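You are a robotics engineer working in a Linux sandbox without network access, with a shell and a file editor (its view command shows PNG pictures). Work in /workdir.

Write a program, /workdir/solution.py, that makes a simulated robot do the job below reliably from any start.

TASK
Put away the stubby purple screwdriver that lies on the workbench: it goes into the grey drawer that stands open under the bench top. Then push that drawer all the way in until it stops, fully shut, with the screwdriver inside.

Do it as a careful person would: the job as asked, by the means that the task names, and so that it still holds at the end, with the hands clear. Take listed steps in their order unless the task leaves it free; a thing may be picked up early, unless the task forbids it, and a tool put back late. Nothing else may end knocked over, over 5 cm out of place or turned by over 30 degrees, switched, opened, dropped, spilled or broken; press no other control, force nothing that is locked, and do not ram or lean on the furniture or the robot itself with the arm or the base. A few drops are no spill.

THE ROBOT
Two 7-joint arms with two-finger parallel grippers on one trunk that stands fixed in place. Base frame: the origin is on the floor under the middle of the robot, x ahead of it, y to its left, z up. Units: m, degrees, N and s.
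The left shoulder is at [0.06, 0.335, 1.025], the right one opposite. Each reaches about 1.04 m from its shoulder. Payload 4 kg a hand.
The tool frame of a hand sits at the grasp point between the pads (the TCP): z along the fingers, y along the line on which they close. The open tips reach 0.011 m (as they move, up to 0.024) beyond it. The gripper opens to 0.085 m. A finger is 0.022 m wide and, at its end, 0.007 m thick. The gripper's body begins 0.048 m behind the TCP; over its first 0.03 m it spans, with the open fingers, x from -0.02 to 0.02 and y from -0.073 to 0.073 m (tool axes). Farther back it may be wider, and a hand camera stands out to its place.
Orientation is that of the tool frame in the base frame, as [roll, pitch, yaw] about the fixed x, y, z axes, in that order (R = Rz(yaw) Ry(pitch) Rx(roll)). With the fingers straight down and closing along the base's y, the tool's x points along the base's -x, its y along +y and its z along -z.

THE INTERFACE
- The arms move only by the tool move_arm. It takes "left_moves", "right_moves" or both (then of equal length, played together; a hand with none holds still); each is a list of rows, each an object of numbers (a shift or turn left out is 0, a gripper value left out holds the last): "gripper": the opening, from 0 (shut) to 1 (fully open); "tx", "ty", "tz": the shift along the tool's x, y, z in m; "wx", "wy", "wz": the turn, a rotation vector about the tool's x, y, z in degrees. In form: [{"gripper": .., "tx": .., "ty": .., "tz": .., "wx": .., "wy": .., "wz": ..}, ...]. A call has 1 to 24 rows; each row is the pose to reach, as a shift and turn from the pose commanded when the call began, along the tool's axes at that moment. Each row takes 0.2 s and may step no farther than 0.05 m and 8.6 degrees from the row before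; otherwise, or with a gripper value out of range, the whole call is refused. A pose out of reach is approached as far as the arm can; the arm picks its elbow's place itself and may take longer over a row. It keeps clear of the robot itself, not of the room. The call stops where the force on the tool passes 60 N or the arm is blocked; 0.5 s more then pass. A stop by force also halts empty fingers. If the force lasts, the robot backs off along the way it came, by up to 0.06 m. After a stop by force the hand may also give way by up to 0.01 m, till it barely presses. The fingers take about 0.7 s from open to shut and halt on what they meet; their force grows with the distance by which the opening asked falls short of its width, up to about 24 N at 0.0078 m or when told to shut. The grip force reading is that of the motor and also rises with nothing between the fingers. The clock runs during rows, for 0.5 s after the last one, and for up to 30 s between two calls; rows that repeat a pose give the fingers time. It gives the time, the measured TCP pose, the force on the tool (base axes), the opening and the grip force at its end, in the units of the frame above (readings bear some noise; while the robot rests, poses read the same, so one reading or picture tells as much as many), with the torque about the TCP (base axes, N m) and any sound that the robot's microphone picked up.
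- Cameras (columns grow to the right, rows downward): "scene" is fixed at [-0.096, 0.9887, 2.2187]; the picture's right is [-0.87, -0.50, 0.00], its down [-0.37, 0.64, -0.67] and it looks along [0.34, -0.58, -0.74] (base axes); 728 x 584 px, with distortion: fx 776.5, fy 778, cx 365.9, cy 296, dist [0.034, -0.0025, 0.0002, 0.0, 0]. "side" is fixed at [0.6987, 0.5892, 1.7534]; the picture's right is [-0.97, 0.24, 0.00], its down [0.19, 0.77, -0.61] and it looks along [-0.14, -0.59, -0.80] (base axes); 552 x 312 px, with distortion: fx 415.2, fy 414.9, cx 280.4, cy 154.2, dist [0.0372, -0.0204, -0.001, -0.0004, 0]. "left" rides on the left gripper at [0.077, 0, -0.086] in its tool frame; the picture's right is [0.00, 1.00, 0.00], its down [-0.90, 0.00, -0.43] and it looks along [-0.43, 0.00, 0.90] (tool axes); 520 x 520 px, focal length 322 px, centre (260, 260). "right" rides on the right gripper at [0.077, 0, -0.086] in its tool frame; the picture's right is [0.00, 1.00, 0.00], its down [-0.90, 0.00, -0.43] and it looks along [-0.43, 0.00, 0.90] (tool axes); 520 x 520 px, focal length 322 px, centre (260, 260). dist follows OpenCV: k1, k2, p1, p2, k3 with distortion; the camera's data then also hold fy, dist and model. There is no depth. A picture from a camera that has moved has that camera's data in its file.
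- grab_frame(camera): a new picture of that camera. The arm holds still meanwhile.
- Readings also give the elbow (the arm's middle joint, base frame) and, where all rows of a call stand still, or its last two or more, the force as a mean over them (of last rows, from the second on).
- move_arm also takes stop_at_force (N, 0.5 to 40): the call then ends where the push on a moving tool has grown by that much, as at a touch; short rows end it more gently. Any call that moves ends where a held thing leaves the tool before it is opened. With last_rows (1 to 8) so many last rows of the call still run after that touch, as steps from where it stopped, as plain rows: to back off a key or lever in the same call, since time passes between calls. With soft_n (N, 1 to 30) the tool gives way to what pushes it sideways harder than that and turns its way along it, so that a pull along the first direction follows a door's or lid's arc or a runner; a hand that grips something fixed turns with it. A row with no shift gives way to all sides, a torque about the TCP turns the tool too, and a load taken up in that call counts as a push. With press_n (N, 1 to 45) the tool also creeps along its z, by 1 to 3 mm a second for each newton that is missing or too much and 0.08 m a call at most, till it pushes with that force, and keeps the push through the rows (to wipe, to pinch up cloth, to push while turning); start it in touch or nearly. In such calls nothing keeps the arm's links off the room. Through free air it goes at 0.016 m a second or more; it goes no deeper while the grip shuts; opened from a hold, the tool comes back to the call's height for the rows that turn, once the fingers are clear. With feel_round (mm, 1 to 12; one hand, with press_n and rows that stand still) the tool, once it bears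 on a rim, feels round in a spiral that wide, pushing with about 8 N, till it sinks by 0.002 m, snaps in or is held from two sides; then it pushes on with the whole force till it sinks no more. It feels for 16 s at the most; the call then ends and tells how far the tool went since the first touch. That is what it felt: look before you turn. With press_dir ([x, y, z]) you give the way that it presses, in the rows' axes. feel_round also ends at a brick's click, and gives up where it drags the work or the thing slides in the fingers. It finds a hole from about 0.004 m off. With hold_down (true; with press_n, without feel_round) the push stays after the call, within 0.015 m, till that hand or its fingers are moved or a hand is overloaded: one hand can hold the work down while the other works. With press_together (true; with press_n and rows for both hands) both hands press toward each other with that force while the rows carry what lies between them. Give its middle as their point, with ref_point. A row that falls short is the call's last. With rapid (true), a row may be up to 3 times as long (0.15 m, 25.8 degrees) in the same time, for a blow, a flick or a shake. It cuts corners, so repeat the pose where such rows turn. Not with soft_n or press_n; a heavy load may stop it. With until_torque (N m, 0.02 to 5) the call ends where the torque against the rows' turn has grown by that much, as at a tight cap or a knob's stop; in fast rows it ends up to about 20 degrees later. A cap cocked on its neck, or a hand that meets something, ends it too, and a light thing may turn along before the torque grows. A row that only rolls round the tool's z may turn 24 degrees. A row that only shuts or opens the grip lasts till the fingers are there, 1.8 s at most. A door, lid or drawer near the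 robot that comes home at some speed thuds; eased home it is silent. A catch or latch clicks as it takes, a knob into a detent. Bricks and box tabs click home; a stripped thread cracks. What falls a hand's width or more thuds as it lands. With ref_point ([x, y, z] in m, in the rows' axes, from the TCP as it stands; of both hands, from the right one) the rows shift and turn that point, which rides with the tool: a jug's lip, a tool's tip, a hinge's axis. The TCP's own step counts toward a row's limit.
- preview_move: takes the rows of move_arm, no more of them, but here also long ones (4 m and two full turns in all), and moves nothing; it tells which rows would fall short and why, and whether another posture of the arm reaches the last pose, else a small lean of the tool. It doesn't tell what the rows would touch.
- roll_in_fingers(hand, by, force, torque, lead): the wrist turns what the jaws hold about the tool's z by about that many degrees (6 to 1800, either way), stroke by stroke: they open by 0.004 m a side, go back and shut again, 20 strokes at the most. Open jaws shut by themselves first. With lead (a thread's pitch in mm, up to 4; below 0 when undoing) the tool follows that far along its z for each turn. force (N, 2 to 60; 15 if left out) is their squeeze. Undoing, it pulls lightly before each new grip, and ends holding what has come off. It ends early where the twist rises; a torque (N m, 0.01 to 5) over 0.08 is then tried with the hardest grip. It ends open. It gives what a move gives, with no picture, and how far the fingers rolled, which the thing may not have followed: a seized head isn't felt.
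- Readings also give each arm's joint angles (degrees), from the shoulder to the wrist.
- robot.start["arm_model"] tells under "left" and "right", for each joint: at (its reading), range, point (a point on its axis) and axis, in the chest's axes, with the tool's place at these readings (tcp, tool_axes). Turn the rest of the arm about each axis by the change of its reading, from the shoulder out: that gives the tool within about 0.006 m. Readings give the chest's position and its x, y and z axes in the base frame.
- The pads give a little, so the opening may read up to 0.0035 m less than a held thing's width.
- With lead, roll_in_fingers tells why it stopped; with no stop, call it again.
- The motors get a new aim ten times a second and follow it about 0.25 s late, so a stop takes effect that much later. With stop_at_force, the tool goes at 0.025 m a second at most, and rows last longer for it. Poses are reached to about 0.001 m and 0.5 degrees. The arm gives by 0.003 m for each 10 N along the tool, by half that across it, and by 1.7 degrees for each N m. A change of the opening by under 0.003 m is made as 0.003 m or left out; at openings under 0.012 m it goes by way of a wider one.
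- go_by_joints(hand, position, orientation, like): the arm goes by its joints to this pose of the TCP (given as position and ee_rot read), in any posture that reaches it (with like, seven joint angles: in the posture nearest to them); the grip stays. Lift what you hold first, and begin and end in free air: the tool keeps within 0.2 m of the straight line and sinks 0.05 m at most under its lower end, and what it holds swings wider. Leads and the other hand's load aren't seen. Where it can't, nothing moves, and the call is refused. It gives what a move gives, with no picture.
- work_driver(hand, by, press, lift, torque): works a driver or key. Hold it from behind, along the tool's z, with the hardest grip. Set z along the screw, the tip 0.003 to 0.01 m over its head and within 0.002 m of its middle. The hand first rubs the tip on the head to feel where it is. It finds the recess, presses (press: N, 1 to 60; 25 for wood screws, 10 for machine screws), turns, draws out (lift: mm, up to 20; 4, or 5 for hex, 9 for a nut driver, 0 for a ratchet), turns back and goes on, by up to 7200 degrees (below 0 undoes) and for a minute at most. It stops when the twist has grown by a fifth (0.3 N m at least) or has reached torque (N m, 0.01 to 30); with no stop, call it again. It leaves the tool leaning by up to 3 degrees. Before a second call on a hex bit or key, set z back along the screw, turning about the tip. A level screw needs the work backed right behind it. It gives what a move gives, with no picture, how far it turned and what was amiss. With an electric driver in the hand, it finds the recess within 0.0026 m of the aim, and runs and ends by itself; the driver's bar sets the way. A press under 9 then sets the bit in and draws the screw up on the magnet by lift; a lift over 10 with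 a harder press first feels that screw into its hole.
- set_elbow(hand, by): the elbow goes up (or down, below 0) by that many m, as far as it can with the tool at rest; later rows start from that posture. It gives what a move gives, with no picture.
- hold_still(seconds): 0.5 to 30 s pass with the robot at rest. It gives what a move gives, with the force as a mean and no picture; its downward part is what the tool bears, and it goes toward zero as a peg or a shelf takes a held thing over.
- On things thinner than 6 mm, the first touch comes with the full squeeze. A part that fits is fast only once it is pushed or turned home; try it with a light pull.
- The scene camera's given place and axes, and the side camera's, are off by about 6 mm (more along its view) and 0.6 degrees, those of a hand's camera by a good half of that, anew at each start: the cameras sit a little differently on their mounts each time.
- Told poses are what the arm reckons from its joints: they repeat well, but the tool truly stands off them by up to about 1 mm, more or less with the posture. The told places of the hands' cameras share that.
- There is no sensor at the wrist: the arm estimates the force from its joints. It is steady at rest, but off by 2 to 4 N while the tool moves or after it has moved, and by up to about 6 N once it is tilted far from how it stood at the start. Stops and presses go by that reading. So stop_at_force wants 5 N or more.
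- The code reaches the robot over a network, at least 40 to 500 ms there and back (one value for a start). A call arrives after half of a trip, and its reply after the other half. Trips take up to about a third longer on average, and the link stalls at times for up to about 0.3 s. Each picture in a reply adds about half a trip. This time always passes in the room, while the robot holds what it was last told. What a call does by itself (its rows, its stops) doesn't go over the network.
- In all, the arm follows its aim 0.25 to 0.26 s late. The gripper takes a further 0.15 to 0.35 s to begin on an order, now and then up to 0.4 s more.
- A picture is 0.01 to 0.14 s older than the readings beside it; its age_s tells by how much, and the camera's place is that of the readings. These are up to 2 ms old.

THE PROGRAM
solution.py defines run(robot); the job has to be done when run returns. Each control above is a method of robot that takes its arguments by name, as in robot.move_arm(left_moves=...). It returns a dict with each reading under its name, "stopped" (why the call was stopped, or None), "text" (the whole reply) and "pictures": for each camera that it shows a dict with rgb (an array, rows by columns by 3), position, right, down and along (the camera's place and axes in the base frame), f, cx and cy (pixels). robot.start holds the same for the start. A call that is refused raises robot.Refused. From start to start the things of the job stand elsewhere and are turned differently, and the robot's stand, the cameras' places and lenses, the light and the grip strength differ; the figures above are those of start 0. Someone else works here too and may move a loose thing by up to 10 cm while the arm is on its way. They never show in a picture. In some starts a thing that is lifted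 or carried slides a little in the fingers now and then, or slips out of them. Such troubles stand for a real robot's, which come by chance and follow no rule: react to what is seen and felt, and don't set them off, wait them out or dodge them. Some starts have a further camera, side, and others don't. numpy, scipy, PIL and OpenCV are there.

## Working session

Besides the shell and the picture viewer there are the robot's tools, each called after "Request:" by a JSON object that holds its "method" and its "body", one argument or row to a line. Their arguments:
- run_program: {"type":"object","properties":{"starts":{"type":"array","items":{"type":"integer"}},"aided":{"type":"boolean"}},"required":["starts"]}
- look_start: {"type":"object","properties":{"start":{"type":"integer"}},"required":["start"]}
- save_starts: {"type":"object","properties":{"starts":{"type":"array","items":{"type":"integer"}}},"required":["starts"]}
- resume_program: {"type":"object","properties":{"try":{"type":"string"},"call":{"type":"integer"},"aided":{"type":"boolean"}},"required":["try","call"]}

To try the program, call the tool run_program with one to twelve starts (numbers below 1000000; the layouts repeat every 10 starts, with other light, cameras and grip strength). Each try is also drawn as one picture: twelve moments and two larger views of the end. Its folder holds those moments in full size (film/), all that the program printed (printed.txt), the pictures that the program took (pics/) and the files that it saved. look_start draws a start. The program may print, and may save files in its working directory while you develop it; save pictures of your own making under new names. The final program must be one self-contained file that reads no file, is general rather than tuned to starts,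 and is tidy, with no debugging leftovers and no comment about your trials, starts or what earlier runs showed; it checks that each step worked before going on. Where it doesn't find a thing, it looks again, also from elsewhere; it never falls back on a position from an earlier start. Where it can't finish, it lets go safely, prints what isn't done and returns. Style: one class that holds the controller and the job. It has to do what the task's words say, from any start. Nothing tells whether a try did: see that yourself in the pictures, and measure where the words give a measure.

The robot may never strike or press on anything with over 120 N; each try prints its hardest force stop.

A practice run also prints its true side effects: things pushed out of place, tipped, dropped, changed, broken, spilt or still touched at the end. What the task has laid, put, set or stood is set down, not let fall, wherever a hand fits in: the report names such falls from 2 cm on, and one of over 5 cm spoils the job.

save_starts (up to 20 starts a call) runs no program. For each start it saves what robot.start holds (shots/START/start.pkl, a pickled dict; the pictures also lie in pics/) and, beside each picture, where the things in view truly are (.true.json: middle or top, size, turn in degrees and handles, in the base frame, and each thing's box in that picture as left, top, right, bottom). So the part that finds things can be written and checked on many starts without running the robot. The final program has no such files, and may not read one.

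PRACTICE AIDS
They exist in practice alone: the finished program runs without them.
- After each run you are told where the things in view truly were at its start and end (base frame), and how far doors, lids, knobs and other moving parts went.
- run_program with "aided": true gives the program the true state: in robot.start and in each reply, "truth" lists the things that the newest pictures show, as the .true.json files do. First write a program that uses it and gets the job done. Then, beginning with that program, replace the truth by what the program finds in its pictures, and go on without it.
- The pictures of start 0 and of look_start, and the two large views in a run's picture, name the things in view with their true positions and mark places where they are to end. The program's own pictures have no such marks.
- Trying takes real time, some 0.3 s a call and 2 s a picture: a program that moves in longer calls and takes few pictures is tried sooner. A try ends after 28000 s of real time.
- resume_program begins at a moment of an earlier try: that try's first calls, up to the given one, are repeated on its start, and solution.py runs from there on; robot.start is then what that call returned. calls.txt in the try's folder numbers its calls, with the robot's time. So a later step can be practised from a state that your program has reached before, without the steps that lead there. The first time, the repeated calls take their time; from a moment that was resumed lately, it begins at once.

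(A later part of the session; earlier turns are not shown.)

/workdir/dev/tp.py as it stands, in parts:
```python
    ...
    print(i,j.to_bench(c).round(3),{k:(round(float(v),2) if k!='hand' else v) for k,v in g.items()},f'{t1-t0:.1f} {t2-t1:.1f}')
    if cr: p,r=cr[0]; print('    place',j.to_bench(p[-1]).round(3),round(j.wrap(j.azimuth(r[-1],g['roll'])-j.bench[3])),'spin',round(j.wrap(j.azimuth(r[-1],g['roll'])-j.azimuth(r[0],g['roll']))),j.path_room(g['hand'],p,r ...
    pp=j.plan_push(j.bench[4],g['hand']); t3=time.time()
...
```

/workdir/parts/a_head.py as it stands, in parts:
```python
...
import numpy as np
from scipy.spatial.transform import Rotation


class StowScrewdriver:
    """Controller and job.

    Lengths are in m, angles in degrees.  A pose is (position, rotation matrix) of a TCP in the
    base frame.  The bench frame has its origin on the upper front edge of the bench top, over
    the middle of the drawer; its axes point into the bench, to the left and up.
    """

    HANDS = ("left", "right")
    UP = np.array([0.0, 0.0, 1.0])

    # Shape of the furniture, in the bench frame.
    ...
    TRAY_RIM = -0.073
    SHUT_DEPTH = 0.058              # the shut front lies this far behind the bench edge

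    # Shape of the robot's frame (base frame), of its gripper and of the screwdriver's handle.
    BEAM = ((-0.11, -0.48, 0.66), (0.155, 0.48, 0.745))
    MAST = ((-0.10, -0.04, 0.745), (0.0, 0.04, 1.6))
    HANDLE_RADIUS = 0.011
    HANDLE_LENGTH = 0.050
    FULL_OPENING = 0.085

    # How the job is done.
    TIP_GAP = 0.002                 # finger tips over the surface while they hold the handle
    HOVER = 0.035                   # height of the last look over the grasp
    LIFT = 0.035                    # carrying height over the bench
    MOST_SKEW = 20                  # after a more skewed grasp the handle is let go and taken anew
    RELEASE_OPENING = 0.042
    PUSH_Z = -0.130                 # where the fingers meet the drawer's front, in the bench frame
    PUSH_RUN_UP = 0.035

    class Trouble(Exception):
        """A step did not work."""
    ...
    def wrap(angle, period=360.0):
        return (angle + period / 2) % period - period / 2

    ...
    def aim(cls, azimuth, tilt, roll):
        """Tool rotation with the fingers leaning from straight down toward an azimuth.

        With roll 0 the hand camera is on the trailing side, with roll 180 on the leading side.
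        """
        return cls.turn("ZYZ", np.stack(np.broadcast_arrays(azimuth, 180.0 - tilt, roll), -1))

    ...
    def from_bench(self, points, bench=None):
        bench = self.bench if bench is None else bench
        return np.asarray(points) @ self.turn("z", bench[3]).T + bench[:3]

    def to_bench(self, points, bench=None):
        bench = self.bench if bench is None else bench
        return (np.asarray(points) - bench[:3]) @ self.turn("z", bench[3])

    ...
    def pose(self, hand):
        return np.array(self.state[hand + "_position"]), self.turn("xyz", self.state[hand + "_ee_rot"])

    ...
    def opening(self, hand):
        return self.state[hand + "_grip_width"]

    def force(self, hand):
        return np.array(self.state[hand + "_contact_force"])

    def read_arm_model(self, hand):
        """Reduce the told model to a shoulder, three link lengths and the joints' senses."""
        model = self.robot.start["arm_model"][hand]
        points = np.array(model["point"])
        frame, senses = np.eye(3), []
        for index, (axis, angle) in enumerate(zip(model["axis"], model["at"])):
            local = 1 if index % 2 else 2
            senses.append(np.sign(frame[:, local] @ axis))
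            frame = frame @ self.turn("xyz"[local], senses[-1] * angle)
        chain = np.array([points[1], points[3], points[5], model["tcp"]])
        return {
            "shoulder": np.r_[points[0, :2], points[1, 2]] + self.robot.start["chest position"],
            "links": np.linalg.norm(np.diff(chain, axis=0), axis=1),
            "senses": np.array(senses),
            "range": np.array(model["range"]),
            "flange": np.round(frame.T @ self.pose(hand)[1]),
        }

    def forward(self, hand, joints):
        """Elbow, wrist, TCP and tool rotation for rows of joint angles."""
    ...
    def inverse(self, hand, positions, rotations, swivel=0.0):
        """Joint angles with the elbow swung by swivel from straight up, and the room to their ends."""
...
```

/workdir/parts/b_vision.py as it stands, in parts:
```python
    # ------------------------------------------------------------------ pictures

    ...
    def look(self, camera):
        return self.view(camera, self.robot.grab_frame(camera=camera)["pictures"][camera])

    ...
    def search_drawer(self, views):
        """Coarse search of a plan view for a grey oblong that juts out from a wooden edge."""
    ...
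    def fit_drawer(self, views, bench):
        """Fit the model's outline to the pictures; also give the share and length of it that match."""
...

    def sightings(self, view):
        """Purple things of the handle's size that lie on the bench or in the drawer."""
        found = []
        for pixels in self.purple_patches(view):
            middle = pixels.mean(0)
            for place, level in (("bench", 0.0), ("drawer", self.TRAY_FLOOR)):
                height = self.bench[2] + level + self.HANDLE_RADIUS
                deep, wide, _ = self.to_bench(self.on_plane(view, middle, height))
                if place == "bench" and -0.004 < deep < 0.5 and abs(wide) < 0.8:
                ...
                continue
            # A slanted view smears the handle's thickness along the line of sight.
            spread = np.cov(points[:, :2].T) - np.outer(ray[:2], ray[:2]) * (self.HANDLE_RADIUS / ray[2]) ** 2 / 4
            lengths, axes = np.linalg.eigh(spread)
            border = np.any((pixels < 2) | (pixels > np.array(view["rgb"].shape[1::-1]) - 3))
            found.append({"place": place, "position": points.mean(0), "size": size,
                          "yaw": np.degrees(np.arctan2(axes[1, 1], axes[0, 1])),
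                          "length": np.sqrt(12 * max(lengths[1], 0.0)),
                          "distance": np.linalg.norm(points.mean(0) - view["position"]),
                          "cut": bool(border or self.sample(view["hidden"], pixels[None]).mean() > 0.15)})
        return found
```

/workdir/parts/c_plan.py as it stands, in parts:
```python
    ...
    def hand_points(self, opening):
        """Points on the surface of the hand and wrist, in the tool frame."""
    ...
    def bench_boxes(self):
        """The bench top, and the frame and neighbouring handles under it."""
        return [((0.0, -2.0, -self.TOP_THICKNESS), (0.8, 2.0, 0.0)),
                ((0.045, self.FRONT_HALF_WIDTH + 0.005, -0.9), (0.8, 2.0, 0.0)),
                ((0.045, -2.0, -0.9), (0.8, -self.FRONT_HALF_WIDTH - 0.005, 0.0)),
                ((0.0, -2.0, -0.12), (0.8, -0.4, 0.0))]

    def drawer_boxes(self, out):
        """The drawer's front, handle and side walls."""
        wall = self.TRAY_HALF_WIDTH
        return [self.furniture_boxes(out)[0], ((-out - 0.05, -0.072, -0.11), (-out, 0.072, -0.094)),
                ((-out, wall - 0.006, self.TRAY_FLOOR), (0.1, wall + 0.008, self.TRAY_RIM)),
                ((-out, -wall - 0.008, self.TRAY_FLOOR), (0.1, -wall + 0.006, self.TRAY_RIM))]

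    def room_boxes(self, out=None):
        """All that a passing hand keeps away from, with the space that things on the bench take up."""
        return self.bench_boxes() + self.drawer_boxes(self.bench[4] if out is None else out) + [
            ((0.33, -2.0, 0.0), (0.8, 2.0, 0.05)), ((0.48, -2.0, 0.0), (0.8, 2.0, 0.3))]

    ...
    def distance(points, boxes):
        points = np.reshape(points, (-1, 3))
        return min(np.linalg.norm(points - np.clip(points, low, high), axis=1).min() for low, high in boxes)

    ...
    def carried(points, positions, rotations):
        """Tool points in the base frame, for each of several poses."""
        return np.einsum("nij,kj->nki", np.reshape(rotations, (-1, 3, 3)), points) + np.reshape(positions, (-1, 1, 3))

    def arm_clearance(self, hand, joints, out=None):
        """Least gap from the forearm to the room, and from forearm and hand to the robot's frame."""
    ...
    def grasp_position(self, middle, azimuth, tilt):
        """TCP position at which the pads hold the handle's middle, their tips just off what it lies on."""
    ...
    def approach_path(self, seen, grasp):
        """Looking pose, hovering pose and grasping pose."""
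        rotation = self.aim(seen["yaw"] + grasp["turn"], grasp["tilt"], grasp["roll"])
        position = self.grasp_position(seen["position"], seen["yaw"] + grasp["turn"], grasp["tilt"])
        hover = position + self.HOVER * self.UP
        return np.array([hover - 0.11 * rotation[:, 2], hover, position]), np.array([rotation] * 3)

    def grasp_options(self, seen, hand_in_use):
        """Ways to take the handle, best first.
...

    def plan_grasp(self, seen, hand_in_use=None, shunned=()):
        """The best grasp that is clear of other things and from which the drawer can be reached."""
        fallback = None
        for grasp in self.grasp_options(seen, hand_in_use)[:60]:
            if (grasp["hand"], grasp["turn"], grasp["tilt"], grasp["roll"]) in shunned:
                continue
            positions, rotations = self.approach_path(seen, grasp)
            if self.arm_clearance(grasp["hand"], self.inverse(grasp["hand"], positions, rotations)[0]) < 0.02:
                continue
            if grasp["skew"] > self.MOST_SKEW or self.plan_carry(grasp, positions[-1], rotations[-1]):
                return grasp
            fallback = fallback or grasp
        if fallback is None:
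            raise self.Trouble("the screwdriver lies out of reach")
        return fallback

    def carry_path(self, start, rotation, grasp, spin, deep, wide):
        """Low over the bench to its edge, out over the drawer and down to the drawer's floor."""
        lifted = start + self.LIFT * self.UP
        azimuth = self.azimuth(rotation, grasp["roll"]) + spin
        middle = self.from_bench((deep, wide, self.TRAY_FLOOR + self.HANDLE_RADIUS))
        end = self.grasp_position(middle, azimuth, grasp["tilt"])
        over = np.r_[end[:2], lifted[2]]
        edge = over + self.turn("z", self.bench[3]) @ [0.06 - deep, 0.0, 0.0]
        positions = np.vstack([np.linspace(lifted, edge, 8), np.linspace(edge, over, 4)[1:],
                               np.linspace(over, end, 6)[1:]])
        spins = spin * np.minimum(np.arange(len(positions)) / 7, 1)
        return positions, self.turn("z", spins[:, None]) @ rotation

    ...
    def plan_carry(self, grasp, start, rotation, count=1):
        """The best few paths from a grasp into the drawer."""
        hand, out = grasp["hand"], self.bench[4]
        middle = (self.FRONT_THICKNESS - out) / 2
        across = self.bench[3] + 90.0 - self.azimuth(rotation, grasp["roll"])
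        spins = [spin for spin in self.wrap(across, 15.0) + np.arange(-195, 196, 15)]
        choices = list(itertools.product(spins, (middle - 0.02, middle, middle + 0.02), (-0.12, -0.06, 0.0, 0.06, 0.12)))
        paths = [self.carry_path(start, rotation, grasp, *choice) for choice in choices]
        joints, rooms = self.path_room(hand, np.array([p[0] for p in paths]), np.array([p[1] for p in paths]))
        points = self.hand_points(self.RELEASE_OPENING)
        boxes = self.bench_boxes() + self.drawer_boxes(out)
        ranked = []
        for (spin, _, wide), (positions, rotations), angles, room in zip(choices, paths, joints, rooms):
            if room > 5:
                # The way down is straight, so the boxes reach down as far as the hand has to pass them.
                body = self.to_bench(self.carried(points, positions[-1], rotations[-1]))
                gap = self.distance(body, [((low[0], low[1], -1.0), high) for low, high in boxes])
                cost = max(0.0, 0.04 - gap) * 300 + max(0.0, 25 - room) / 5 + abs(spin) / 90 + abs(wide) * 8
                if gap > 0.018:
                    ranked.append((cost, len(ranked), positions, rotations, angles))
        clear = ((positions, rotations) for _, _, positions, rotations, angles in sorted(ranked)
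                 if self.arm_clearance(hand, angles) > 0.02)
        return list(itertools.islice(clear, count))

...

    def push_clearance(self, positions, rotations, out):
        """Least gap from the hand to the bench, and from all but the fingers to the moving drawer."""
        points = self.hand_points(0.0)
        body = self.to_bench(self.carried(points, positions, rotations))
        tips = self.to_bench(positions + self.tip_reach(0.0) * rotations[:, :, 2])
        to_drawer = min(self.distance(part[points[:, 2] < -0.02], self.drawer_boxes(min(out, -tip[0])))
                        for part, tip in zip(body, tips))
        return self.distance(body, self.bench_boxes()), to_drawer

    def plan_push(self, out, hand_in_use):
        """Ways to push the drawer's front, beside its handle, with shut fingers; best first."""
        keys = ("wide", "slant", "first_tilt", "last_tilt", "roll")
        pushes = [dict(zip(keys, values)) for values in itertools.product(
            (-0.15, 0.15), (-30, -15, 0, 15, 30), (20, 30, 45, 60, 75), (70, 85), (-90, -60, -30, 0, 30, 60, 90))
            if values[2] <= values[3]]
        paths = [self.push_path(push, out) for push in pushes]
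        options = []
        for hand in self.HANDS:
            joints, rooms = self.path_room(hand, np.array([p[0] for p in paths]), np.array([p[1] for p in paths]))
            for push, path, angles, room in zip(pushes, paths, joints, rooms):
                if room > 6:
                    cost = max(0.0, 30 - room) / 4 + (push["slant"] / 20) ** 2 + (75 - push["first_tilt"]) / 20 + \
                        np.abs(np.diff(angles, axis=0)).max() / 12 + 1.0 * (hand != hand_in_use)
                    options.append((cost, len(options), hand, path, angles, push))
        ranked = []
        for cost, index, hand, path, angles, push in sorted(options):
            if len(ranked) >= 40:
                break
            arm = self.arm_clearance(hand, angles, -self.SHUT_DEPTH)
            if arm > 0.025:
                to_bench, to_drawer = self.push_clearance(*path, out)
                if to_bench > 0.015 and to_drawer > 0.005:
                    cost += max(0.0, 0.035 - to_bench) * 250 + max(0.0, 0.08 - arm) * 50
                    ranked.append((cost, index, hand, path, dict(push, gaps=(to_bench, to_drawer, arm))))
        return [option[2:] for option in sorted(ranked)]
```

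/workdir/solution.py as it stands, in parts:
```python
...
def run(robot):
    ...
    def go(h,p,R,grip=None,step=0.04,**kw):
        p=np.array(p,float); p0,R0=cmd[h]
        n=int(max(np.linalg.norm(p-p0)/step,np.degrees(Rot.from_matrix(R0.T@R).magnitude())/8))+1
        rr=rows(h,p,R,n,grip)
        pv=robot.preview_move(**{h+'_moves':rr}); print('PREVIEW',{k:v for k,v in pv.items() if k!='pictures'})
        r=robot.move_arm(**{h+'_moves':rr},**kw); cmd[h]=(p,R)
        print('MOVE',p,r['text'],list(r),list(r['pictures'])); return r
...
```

```bash
cd /workdir; python3 - <<'E'
s=open('parts/c_plan.py').read()
old=s[s.index("    def push_clearance("):s.index("    def plan_push(")]
new='''    def push_clearance(self, positions, rotations, out):
        """Least gap from the hand to the bench, and from all but the finger tips to the moving drawer."""
        points = self.hand_points(0.0)
        tips = points[:, 2] > -0.02
        body = self.to_bench(self.carried(points, positions, rotations))
        to_drawer = min(self.distance(part[~tips], self.drawer_boxes(min(out, -part[tips, 0].max()))) for part in body)
        return self.distance(body, self.bench_boxes()), to_drawer

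'''
s=s.replace(old,new)
s=s.replace("to_bench > 0.015 and to_drawer > 0.005","to_bench > 0.015 and to_drawer > 0.006")
s=s.replace("cost += max(0.0, 0.035 - to_bench) * 250 + max(0.0, 0.08 - arm) * 50","cost += max(0.0, 0.035 - to_bench) * 250 + max(0.0, 0.016 - to_drawer) * 150 + \\\n                        max(0.0, 0.07 - arm) * 60")
# rank grasps together with their carry
old=s[s.index("    def plan_grasp("):s.index("    def carry_path(")]
new='''    def plan_grasp(self, seen, hand_in_use=None, shunned=()):
        """The best grasp, counting the way from it into the drawer."""
        best_cost, best = np.inf, None
        for grasp in self.grasp_options(seen, hand_in_use)[:40]:
            if grasp["cost"] >= best_cost:
                break
            positions, rotations = self.approach_path(seen, grasp)
            joints = self.inverse(grasp["hand"], positions, rotations)[0]
            if any(hand == grasp["hand"] and np.allclose(rotation, rotations[0], atol=0.08) for hand, rotation in shunned) \\
                    or self.arm_clearance(grasp["hand"], joints) < 0.02:
                continue
            carries = self.plan_carry(grasp, positions[-1], rotations[-1])
            cost = grasp["cost"] + (carries[0][0] if carries else 50.0)
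            if cost < best_cost:
                best_cost, best = cost, grasp
        if best is None:
            raise self.Trouble("the screwdriver lies out of reach")
        return best

'''
s=s.replace(old,new)
s=s.replace('''        clear = ((positions, rotations) for _, _, positions, rotations, angles in sorted(ranked)''','''        clear = ((cost, positions, rotations) for cost, _, positions, rotations, angles in sorted(ranked)''')
s=s.replace('"""The best few paths from a grasp into the drawer."""','"""The best few paths from a grasp into the drawer, each with its cost."""')
open('parts/c_plan.py','w').write(s)
E
sed -i 's/if cr: p,r=cr\[0\]/if cr: _,p,r=cr[0]/' dev/tp.py; python3 dev/tp.py | cut -c1-190
cat > parts/d_motion.py <<'E'
    # ------------------------------------------------------------------ moving

    def command(self, control, **arguments):
        reply = getattr(self.robot, control)(**arguments)
        self.state.update(reply)
        return reply

    def rows(self, hand, positions, rotations):
        """Rows of move_arm that lead from where the hand is through these poses."""
        position, rotation = self.pose(hand)
        rows, last = [], np.zeros(3)
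        for target, attitude in zip(positions, rotations):
            turn = Rotation.from_matrix(rotation.T @ attitude).as_rotvec(degrees=True)
            long_way = turn * (1 - 360.0 / max(np.linalg.norm(turn), 1e-9))
            last = min(turn, long_way, key=lambda v: np.linalg.norm(v - last)) if last.any() else turn
            values = np.r_[rotation.T @ (target - position), last]
            rows.append(dict(zip(("tx", "ty", "tz", "wx", "wy", "wz"), values.tolist())))
        return rows

    def in_reach(self, hand, positions, rotations):
        reply = self.robot.preview_move(**{hand + "_moves": self.rows(hand, positions, rotations)})
        return "fall short" not in reply["text"]

    def is_at(self, hand, position, rotation, within=0.006):
        here, attitude = self.pose(hand)
        return np.linalg.norm(here - position) < within and np.allclose(attitude, rotation, atol=0.05)

    def follow(self, hand, positions, rotations, speed, **options):
        """Move smoothly through poses; gives the reason if the robot stopped on the way."""
        here, attitude = self.pose(hand)
        positions = np.vstack([here, positions])
        attitudes = Rotation.from_matrix(np.vstack([[attitude], np.reshape(rotations, (-1, 3, 3))]))
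        turns = np.degrees((attitudes[:-1].inv() * attitudes[1:]).magnitude())
        spans = np.maximum(np.linalg.norm(np.diff(positions, axis=0), axis=1) / speed, turns / 22.0) + 1e-4
        times = np.r_[0.0, np.cumsum(spans)]
        calls = int(times[-1] / 4.6) + 1
        count = max(int(np.ceil(times[-1] / calls / 0.2)), 2)
        shares = np.arange(1, count + 1) / count
        shares -= 0.5 * np.sin(2 * np.pi * shares) / (2 * np.pi)
        for call in range(calls):
            moments = np.minimum((call + shares) / calls, 1.0) * times[-1]
            places = np.stack([np.interp(moments, times, column) for column in positions.T], 1)
            turned = Slerp(times, attitudes)(moments).as_matrix()
            reply = self.command("move_arm", **{hand + "_moves": self.rows(hand, places, turned)}, **options)
            if reply["stopped"]:
                return reply["stopped"]
            if not self.is_at(hand, places[-1], turned[-1], 0.02):
                return "the arm fell short"
        return None

    def move(self, hand, positions, rotations, speed=0.12):
        """Move through free air."""
        reason = self.follow(hand, positions, rotations, speed)
        if reason:
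            raise self.Trouble(f"the {hand} hand was stopped: {reason}")

    def shift(self, hand, by, speed=0.12):
        position, rotation = self.pose(hand)
        self.move(hand, position + by, rotation, speed)

    def touch_down(self, hand, lowest):
        """Lower the hand slowly, to the given TCP height at most; true if it met something."""
        position, rotation = self.pose(hand)
        return bool(self.follow(hand, np.r_[position[:2], lowest], rotation, 0.008, stop_at_force=6.0))

    def grip(self, hand, opening):
        self.command("move_arm", **{hand + "_moves": [{"gripper": min(opening / self.FULL_OPENING, 1.0)}]})

    def lowest_point(self, hand):
        return self.carried(self.hand_points(self.opening(hand)), *self.pose(hand))[0, :, 2].min()

    def rise_clear(self, hand):
        """Take the hand up until it is well over the bench top and the drawer."""
        rise = self.bench[2] + 0.075 - self.lowest_point(hand)
        if rise > 0.015:
            position, rotation = self.pose(hand)
            inward = (self.arms[hand]["shoulder"] - position) * [1, 1, 0]
            above_bench = self.lowest_point(hand) > self.bench[2] - 0.02
            for share in (0.0, 0.04, 0.08) if above_bench else (0.0,):
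                target = position + rise * self.UP + share * inward
                if self.inverse(hand, target, rotation)[1] > 0:
                    break
            self.follow(hand, target, rotation, 0.12)

    def swing_clearance(self, hand, start, end):
        """Least gap to the room while all joints turn evenly from one posture to another."""
        joints = np.linspace(start, end, 14)[1:]
        _, _, positions, rotations = self.forward(hand, joints)
        body = self.to_bench(self.carried(self.hand_points(self.opening(hand))[::2], positions, rotations))
        return min(self.distance(body, self.room_boxes()), self.arm_clearance(hand, joints))

    def travel(self, hand, position, rotation):
        """Bring the empty hand to a pose in free air, with the elbow up; true if it got there."""
        self.rise_clear(hand)
        start, goal = self.joints(hand), self.inverse(hand, position, rotation)[0]
        stations = [(position, rotation, goal)]
        if self.swing_clearance(hand, start, goal) < 0.03:
            raised = (start + goal) / 2
            raised[1:6] = 5.0, 0.0, 85.0, 0.0, 90.0
            _, _, positions, rotations = self.forward(hand, raised)
            stations.insert(0, (positions[0], rotations[0], raised))
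        for place, attitude, joints in stations:
            try:
                self.command("go_by_joints", hand=hand, position=place.tolist(), like=joints.tolist(),
                             orientation=Rotation.from_matrix(attitude).as_euler("xyz", degrees=True).tolist())
            except self.robot.Refused as refusal:
                print("refused", refusal)
                return False
        return self.is_at(hand, position, rotation, 0.015)

    def park(self, hand):
        """Put a hand up at the robot's side, out of the other one's way."""
        if hand in self.parked:
            return
        side = 1.0 if hand == "left" else -1.0
        for azimuth in (35.0, 20.0, 50.0):
            position = self.arms[hand]["shoulder"] + self.turn("z", side * azimuth) @ [0.3, 0.0, 0.14]
            rotations = self.aim(side * azimuth, 0.0, np.arange(-150.0, 151.0, 15.0) + 180.0)
            joints = self.inverse(hand, position, rotations)[0]
            if self.travel(hand, position, rotations[np.argmin(np.abs(joints[:, 6] - self.joints(hand)[6]))]):
                self.parked.add(hand)
                return

    def use(self, hand):
        """Make room for the hand that works next."""
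        self.park(self.HANDS[hand == "left"])
        self.parked.discard(hand)
        self.hand = hand

    def look_at(self, hand, target, distance):
        """A picture of a point from above it by the hand's camera, or None if no pose gives one."""
        offset = target - self.arms[hand]["shoulder"]
        azimuth = np.degrees(np.arctan2(offset[1], offset[0]))
        grid = np.array(list(itertools.product((0, 20, -20, 40, -40), (10, 25, 40, 55), (180, 150, 210, 120, 240))))
        rotations = self.aim(azimuth + grid[:, 0], grid[:, 1], grid[:, 2])
        sight = rotations @ self.SIGHT_LINE
        positions = target - distance * sight - rotations @ self.CAMERA_PLACE
        joints, room = self.inverse(hand, positions, rotations)
        cost = 12 * (1 + sight[:, 2]) + np.maximum(0, 20 - room) / 10 + np.abs(joints - self.joints(hand)).max(1) / 200
        usable = [index for index in np.argsort(cost) if room[index] > 5 and
                  self.swing_clearance(hand, joints[index], joints[index]) > 0.05]
        for index in usable[:3]:
            if self.travel(hand, positions[index], rotations[index]):
                return self.look(hand)
        return None

E
cat > parts/e_job.py <<'E'
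    # ------------------------------------------------------------------ the job

    def nearest_hand(self, point):
        return min(self.HANDS, key=lambda hand: np.linalg.norm(point - self.arms[hand]["shoulder"]))

    def drawer_middle(self):
        return self.from_bench((-self.bench[4] / 2, 0.0, self.TRAY_RIM))

    def find_drawer(self):
        """Find the drawer in the first pictures, then measure it from straight above."""
        views = [self.view(name, picture) for name, picture in self.robot.start["pictures"].items()]
        for attempt in range(4):
            score, guess = self.search_drawer(views)
            self.bench, share, length = self.fit_drawer(views, guess)
            print("first fit", score, self.bench, share, length)
            if score > 2.5:
                self.use(self.nearest_hand(self.drawer_middle()))
                close = self.look_at(self.hand, self.drawer_middle(), 0.45)
                if close is not None:
                    views.append(close)
                    self.bench, _, _ = self.fit_drawer(views, self.bench)
                    self.bench, share, length = self.fit_drawer(views, self.bench)
                    print("second fit", self.bench, share, length)
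                    if share > 0.45 and length > 1.0:
                        return views
            views += [self.look(name) for name in self.fixed_cameras]
        raise self.Trouble("the open drawer was not found")

    def best_sighting(self, views, near=None):
        found = [seen for view in views for seen in self.sightings(view)]
        if near is not None:
            found = [seen for seen in found if np.linalg.norm(seen["position"][:2] - near[:2]) < 0.2]

        def doubt(seen):
            agree = sum(np.linalg.norm(seen["position"] - other["position"]) < 0.06 for other in found)
            return seen["distance"] + seen["cut"] + abs(np.log(seen["size"] / 0.8)) - 0.5 * agree + \
                10 * max(0.0, self.to_bench(seen["position"])[0] - 0.38)

        return min(found, key=doubt, default=None)

    def find_screwdriver(self, views):
        """Look for the screwdriver: in the given pictures, in new ones, then along the bench."""
        seen = self.best_sighting(views) or self.best_sighting([self.look(name) for name in self.fixed_cameras])
        spots = [(-self.bench[4] / 2, 0.0, 0.0), (0.15, 0.0, 0.0), (0.15, -0.3, 0.0), (0.15, 0.25, 0.0),
                 (0.15, -0.55, 0.0)]
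        for spot in self.from_bench(spots):
            if seen:
                break
            self.use(self.nearest_hand(spot))
            view = self.look_at(self.hand, spot, 0.36)
            seen = view and self.best_sighting([view])
        if not seen:
            raise self.Trouble("the screwdriver was not found")
        return seen

    def look_again(self, hand, seen):
        """The screwdriver as the hand's camera sees it now."""
        view = self.look(hand)
        fresh = self.best_sighting([view], seen["position"])
        print("   sighting", fresh and {k: np.round(v, 4) if k != "place" else v for k, v in fresh.items()})
        if fresh is None or fresh["place"] != "bench":
            raise self.Trouble("the screwdriver is no longer where it was seen")
        return dict(fresh, yaw=seen["yaw"] + self.wrap(fresh["yaw"] - seen["yaw"], 180.0))

    def hover_over(self, seen):
        """Bring the open fingers just over the handle, following it if it has been moved."""
        shunned = []
        for _ in range(8):
            grasp = self.plan_grasp(seen, self.hand, shunned)
            print("grasp", grasp)
            hand = grasp["hand"]
            self.use(hand)
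            positions, rotations = self.approach_path(seen, grasp)
            if not (self.travel(hand, positions[0], rotations[0]) and self.in_reach(hand, positions[1:], rotations[1:])):
                shunned.append((hand, rotations[0]))
                continue
            self.grip(hand, grasp["opening"])
            for _ in range(4):
                planned, seen = seen, self.look_again(hand, seen)
                moved, turned = np.linalg.norm(seen["position"] - planned["position"]), abs(seen["yaw"] - planned["yaw"])
                positions, rotations = self.approach_path(seen, grasp)
                if self.is_at(hand, positions[1], rotations[1], 0.008) and not seen["cut"]:
                    return seen, grasp
                if moved > 0.04 or turned > 15 or not self.in_reach(hand, positions[1:], rotations[1:]):
                    break
                self.move(hand, positions[1], rotations[1])
        raise self.Trouble("the hand could not be brought over the screwdriver")

    def holds(self, hand):
        return 0.014 < self.opening(hand) < 0.027

    def pick_up(self, seen):
        """Take the handle; gives the grasp, or None if the handle was only turned for a better one."""
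        seen, grasp = self.hover_over(seen)
        hand = grasp["hand"]
        positions, rotations = self.approach_path(seen, grasp)
        self.move(hand, [positions[1], positions[2] + 0.012 * self.UP], rotations[1:], 0.05)
        if not self.touch_down(hand, positions[2, 2] - 0.025):
            raise self.Trouble("the fingers did not find the bench top")
        felt = self.lowest_point(hand)
        print("   felt", felt, self.force(hand), self.opening(hand))
        middle = np.r_[seen["position"][:2], felt + self.HANDLE_RADIUS]
        height = self.grasp_position(middle, seen["yaw"] + grasp["turn"], grasp["tilt"])[2]
        self.shift(hand, (height - self.pose(hand)[0][2]) * self.UP, 0.02)
        self.grip(hand, 0.0)
        print("   closed", self.opening(hand), self.state[hand + "_grasp_force"], self.force(hand), self.lowest_point(hand))
        if not self.holds(hand):
            raise self.Trouble("the fingers missed the handle")
        self.bench[2] = felt
        if grasp["skew"] > self.MOST_SKEW:
            self.grip(hand, self.RELEASE_OPENING)
            return None
        return grasp

    def carry(self, hand, positions, rotations):
        reason = self.follow(hand, positions, rotations, 0.1)
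        print("   carried", reason, self.opening(hand), self.state.get("text", "").split("chest axes")[-1][60:])
        if not self.holds(hand):
            raise self.Trouble("the screwdriver slipped out of the fingers")
        if reason:
            raise self.Trouble(f"the {hand} hand was stopped: {reason}")

    def put_in_drawer(self, grasp):
        hand = grasp["hand"]
        for _, positions, rotations in self.plan_carry(grasp, *self.pose(hand), count=6):
            if self.in_reach(hand, positions, rotations):
                break
        else:
            raise self.Trouble("the arm finds no way from this grasp into the drawer")
        self.carry(hand, positions[:1], rotations[:1])
        self.look(hand)
        self.carry(hand, positions[1:8], rotations[1:8])
        self.look(hand)
        last = positions[-1] + 0.012 * self.UP
        self.carry(hand, np.vstack([positions[8:-1], last]), rotations[8:])
        touched = self.touch_down(hand, last[2] - 0.03)
        print("   set down", touched, self.lowest_point(hand) - self.bench[2], self.force(hand), self.opening(hand))
        if not touched:
            raise self.Trouble("the drawer's floor was not found")
        self.grip(hand, self.RELEASE_OPENING)
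        self.shift(hand, 0.02 * self.UP, 0.04)
        self.shift(hand, 0.08 * self.UP)

    def let_go(self):
        """Set down whatever the working hand holds, open it and take it up."""
        if self.hand is None:
            return
        if self.holds(self.hand):
            if self.lowest_point(self.hand) > self.bench[2] + 0.005 or self.to_bench(self.pose(self.hand)[0])[0] < 0:
                self.touch_down(self.hand, self.bench[2] + self.TRAY_FLOOR)
        if self.opening(self.hand) < self.RELEASE_OPENING - 0.005:
            self.grip(self.hand, self.RELEASE_OPENING)
        self.rise_clear(self.hand)

    def stow(self, views):
        """Repeat finding, taking and setting down until the screwdriver is seen lying in the drawer."""
        for _ in range(10):
            seen = self.find_screwdriver(views)
            print("seen", seen, self.to_bench(seen["position"]))
            if seen["place"] == "drawer":
                return
            try:
                grasp = self.pick_up(seen)
                if grasp:
                    self.put_in_drawer(grasp)
            except self.Trouble as trouble:
                print(f"Trying again: {trouble}.")
            self.let_go()
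            views = [self.look(self.hand)]
        raise self.Trouble("the screwdriver could not be put into the drawer")

    def finger_depth(self, hand):
        """How far the shut finger tips stand behind the bench edge."""
        return self.to_bench(self.carried(self.hand_points(0.0), *self.pose(hand)))[0, :, 0].max()

    def shut_drawer(self):
        for hand, (positions, rotations), push in self.plan_push(self.bench[4], self.hand)[:8]:
            self.use(hand)
            self.grip(hand, 0.0)
            print("push", hand, push)
            if self.travel(hand, positions[0], rotations[0]) and self.in_reach(hand, positions[1:], rotations[1:]):
                break
        else:
            raise self.Trouble("no arm reaches along the drawer's travel")
        self.move(hand, positions[1:4], rotations[1:4])
        inward = self.turn("z", self.bench[3])[:, 0]
        for index in range(4, len(positions)):
            reason = self.follow(hand, positions[index], rotations[index], 0.02 if index < 12 else 0.008, stop_at_force=30)
            print("   ", index, reason, round(self.finger_depth(hand), 4), self.force(hand) @ inward, self.joints(hand))
        for _ in range(6):
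            self.command("move_arm", **{hand + "_moves": [{"tz": 0.001 * k} for k in (1, 2, 3, 3, 3)]})
            print("   ", round(self.finger_depth(hand), 4), self.force(hand) @ inward, self.state["text"].split("chest axes")[-1][60:])
            if self.force(hand) @ inward < -42:
                break
        self.follow(hand, positions[-4::-1], rotations[-4::-1], 0.12)

    def run(self):
        self.fixed_cameras = [name for name in self.robot.start["pictures"] if name not in self.HANDS]
        self.hand, self.parked = None, set()
        try:
            self.stow(self.find_drawer())
            self.shut_drawer()
        except self.Trouble as trouble:
            self.let_go()
            print(f"Not done: {trouble}.")


def run(robot):
    StowScrewdriver(robot).run()
E
python3 - <<'E'
s=open('/workdir/parts/a_head.py').read()
s=s.replace("import Rotation\n","import Rotation, Slerp\n")
s=s.replace('''    FULL_OPENING = 0.085
''','''    FULL_OPENING = 0.085
    CAMERA_PLACE = np.array([0.077, 0.0, -0.086])       # in the tool frame
    SIGHT_LINE = np.array([-0.26, 0.0, 0.966])          # the middle of what the fingers leave in view
''')
open('/workdir/parts/a_head.py','w').write(s)
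E
cat > build.sh <<'E'
cd /workdir; cat parts/a_head.py parts/b_vision.py parts/c_plan.py parts/d_motion.py parts/e_job.py > solution.py; python3 -m py_compile solution.py
E
sh build.sh
```

```text
0 [ 0.214 -0.072  0.011] {'hand': 'right', 'turn': -20.0, 'skew': 20.0, 'tilt': 50.0, 'roll': 180.0, 'opening': 0.06, 'room': 30.87, 'cost': 10.25} 0.3 0.0
    place [-0.097 -0.01  -0.127] 90 spin 31 26.0
    push 40 right {'wide': 0.15, 'slant': 0, 'first_tilt': 45, 'last_tilt': 85, 'roll': -30, 'gaps': [0.037, 0.026, 0.076]} 36.0 0.3 [78 58  0 96 76 45 68] [ 56  90   0  59 117  69  58]
1 [ 0.291 -0.019  0.011] {'hand': 'left', 'turn': 180.0, 'skew': 0.0, 'tilt': 10.0, 'roll': 0.0, 'opening': 0.05, 'room': 23.63, 'cost': 0.25} 1.7 0.1
    place [-0.097 -0.003 -0.125] 90 spin 168 32.0
    push 40 left {'wide': -0.15, 'slant': 0, 'first_tilt': 45, 'last_tilt': 85, 'roll': -30, 'gaps': [0.037, 0.026, 0.119]} 24.0 0.4 [69 71  0 59 42 77 17] [49 90  0 58 84 88  2]
2 [0.242 0.013 0.011] {'hand': 'left', 'turn': 0.0, 'skew': 0.0, 'tilt': 40.0, 'roll': 180.0, 'opening': 0.05, 'room': 24.31, 'cost': 4.0} 0.4 0.1
    place [-0.097  0.009 -0.125] -90 spin -81 24.0
    push 40 left {'wide': -0.15, 'slant': 0, 'first_tilt': 45, 'last_tilt': 85, 'roll': -30, 'gaps': [0.037, 0.026, 0.076]} 37.0 0.3 [77 57  0 98 77 45  5] [ 55  89   0  61 119  69  -4]
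3 [ 0.052 -0.207  0.011] {'hand': 'left', 'turn': 0.0, 'skew': 0.0, 'tilt': 10.0, 'roll': 180.0, 'opening': 0.05, 'room': 22.06, 'cost': 0.25} 1.6 0.1
    place [-0.097 -0.117 -0.125] -90 spin 1 19.0
    push 40 left {'wide': -0.15, 'slant': 0, 'first_tilt': 45, 'last_tilt': 85, 'roll': -30, 'gaps': [0.037, 0.026, 0.119]} 24.0 0.4 [69 71  0 59 42 77 17] [49 90  0 58 84 88  2]
4 [0.021 0.112 0.011] {'hand': 'right', 'turn': 180.0, 'skew': 0.0, 'tilt': 0.0, 'roll': 0.0, 'opening': 0.05, 'room': 24.13, 'cost': 0.0} 1.7 0.1
    place [-0.097  0.06  -0.127] -90 spin 40 30.0
    push 40 right {'wide': 0.15, 'slant': 15, 'first_tilt': 45, 'last_tilt': 85, 'roll': 0, 'gaps': [0.036, 0.009, 0.105]} 33.0 0.4 [70 65  0 73 51 64 47] [ 48  85   0  78 100  82  17]
5 [ 0.03  -0.164  0.011] {'hand': 'right', 'turn': 180.0, 'skew': 0.0, 'tilt': 10.0, 'roll': 0.0, 'opening': 0.05, 'room': 32.61, 'cost': 0.25} 1.7 0.1
    place [-0.097  0.003 -0.125] -90 spin 30 34.0
    push 40 right {'wide': 0.15, 'slant': 0, 'first_tilt': 45, 'last_tilt': 85, 'roll': -30, 'gaps': [0.037, 0.026, 0.149]} 29.0 0.3 [66 65  0 75 45 68 71] [44 87  0 69 89 85 54]
6 [0.029 0.158 0.011] {'hand': 'right', 'turn': 0.0, 'skew': 0.0, 'tilt': 10.0, 'roll': 180.0, 'opening': 0.05, 'room': 36.59, 'cost': 0.25} 1.9 0.1
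    place [-0.097  0.117 -0.125] 90 spin -7 21.0
    push 40 right {'wide': 0.15, 'slant': 15, 'first_tilt': 45, 'last_tilt': 85, 'roll': 0, 'gaps': [0.036, 0.009, 0.105]} 33.0 0.4 [70 65  0 73 51 64 47] [ 48  85   0  78 100  82  17]
7 [ 0.05  -0.228  0.011] {'hand': 'right', 'turn': 0.0, 'skew': 0.0, 'tilt': 10.0, 'roll': 0.0, 'opening': 0.05, 'room': 25.83, 'cost': 0.25} 2.9 0.1
    place [-0.097  0.003 -0.125] -90 spin -48 29.0
    push 40 right {'wide': 0.15, 'slant': 15, 'first_tilt': 45, 'last_tilt': 85, 'roll': 0, 'gaps': [0.036, 0.009, 0.105]} 33.0 0.4 [70 65  0 73 51 64 47] [ 48  85   0  78 100  82  17]
8 [ 0.114 -0.097  0.011] {'hand': 'left', 'turn': 180.0, 'skew': 0.0, 'tilt': 10.0, 'roll': 0.0, 'opening': 0.05, 'room': 30.78, 'cost': 0.25} 2.0 0.1
    place [-0.097 -0.003 -0.125] 90 spin 55 23.0
    push 4 left {'wide': -0.15, 'slant': 30, 'first_tilt': 45, 'last_tilt': 85, 'roll': 90, 'gaps': [0.021, 0.015, 0.03]} 28.0 0.7 [ 84  53   0 116  57  50 102] [ 58  86   0  76  90  85 108]
9 [ 0.108 -0.161  0.011] {'hand': 'left', 'turn': 10.0, 'skew': 10.0, 'tilt': 20.0, 'roll': 180.0, 'opening': 0.05, 'room': 11.81, 'cost': 4.05} 0.8 0.1
    place [-0.112  0.005 -0.124] -135 spin -28 23.0
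    push 40 left {'wide': -0.15, 'slant': -15, 'first_tilt': 75, 'last_tilt': 85, 'roll': -30, 'gaps': [0.036, 0.016, 0.064]} 32.0 0.3 [70 80  0 74 74 81 -4] [ 37  85   0  79 111  79 -15]
```

Request:
{"method": "run_program", "body": {
  "starts": [0]
}}

```text
start 0: the program crashed; ended at 21 s after 8 calls; force stops 0; side effects: none; picture: runs/003_start0/film.png
truly, at the start (base frame, m): purple stubby screwdriver middle [0.867, -0.052, 0.871], turned 79.0 degrees; left workbench drawer middle [0.641, 0.005, 0.735], slid to 0.27 (shut 0.0, open 0.565)
truly, at the end (base frame, m): purple stubby screwdriver middle [0.867, -0.052, 0.871], turned 79.0 degrees; left workbench drawer middle [0.641, 0.005, 0.735], slid to 0.27 (shut 0.0, open 0.565); relay tester key middle [1.008, -0.19, 0.89], slid to -0.0 (shut 0.0, open 0.002); fuse tester key middle [1.008, -0.07, 0.89], slid to -0.0 (shut 0.0, open 0.002); relay tester middle [1.04, -0.19, 0.879], turned -90.0 degrees; fuse tester middle [1.04, -0.07, 0.879], turned -90.0 degrees; new blue fifteen amp fuse middle [1.0, 0.04, 0.875], turned -90.0 degrees; fifteen amp spare fuse holder middle [1.0, 0.04, 0.866], turned -90.0 degrees; brake fluid test pen middle [0.985, -0.366, 0.87], turned -90.0 degrees; new green thirty amp fuse middle [1.07, 0.04, 0.875], turned -90.0 degrees; thirty amp spare fuse holder middle [1.07, 0.04, 0.866], turned -90.0 degrees; breather valve middle [1.1, -0.329, 0.872], turned -90.0 degrees; brass hose union middle [1.06, -0.409, 0.872], turned -90.0 degrees; blue rag middle [1.2, -0.075, 0.862], its own corners [[1.151, -0.013, 0.861], [1.148, -0.133, 0.861], [1.25, -0.133, 0.861], [1.249, -0.014, 0.863]], 91% lying open; new air filter middle [1.02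, 0.22, 0.89], turned -90.0 degrees; right air box clip middle [1.22, 0.048, 0.949], turned to -0.0 degrees (shut 0.0, open 70.0)
truly, parts that move: left workbench drawer slides from 0 (shut) to 565 (open) mm: 270 at the start, 270 to 270 on the way, 270 at the end; relay tester key slides from 0 (shut) to 2 (open) mm: -0 at the start, -0 to -0 on the way, -0 at the end; fuse tester key slides from 0 (shut) to 2 (open) mm: -0 at the start, -0 to -0 on the way, -0 at the end; right air box clip turns from 0 (shut) to 70 (open) degrees: -0 at the start, -0 to -0 on the way, -0 at the end
first fit 4.870892183318349 [0.65091183 0.00648011 0.8600982  0.08718399 0.21301785] 0.8568724951758943 3.8485000000000005
second fit [ 0.64974024  0.0057482   0.86310088 -0.11174294  0.21203911] 0.8723245358545799 4.866916666666667
seen {'place': 'bench', 'position': array([ 0.86376008, -0.05797674,  0.87410088]), 'size': np.float64(0.7835374503009105), 'yaw': np.float64(80.12546649348748), 'length': np.float64(0.04657068438354286), 'distance': np.float64(0.6483202877116304), 'cut': False} [ 0.21414372 -0.06330742  0.011     ]
grasp {'hand': 'right', 'turn': -20, 'skew': 20, 'tilt': 50, 'roll': 180, 'opening': 0.059, 'room': np.float64(28.771205672058784), 'cost': 13.25}
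Traceback (most recent call last):
  File "solution.py", line 1004, in run
    StowScrewdriver(robot).run()
    ~~~~~~~~~~~~~~~~~~~~~~~~~~^^
  File "solution.py", line 996, in run
    self.stow(self.find_drawer())
    ~~~~~~~~~^^^^^^^^^^^^^^^^^^^^
  File "solution.py", line 958, in stow
    grasp = self.pick_up(seen)
  File "solution.py", line 889, in pick_up
    seen, grasp = self.hover_over(seen)
                  ~~~~~~~~~~~~~~~^^^^^^
  File "solution.py", line 874, in hover_over
    planned, seen = seen, self.look_again(hand, seen)
                          ~~~~~~~~~~~~~~~^^^^^^^^^^^^
  File "solution.py", line 855, in look_again
    print("   sighting", fresh and {k: np.round(v, 4) if k != "place" else v for k, v in fresh.items()})
                                       ~~~~~~~~^^^^^^
numpy._core._exceptions._UFuncOutputCastingError: Cannot cast ufunc 'multiply' output from dtype('float64') to dtype('bool') with casting rule 'same_kind'
```

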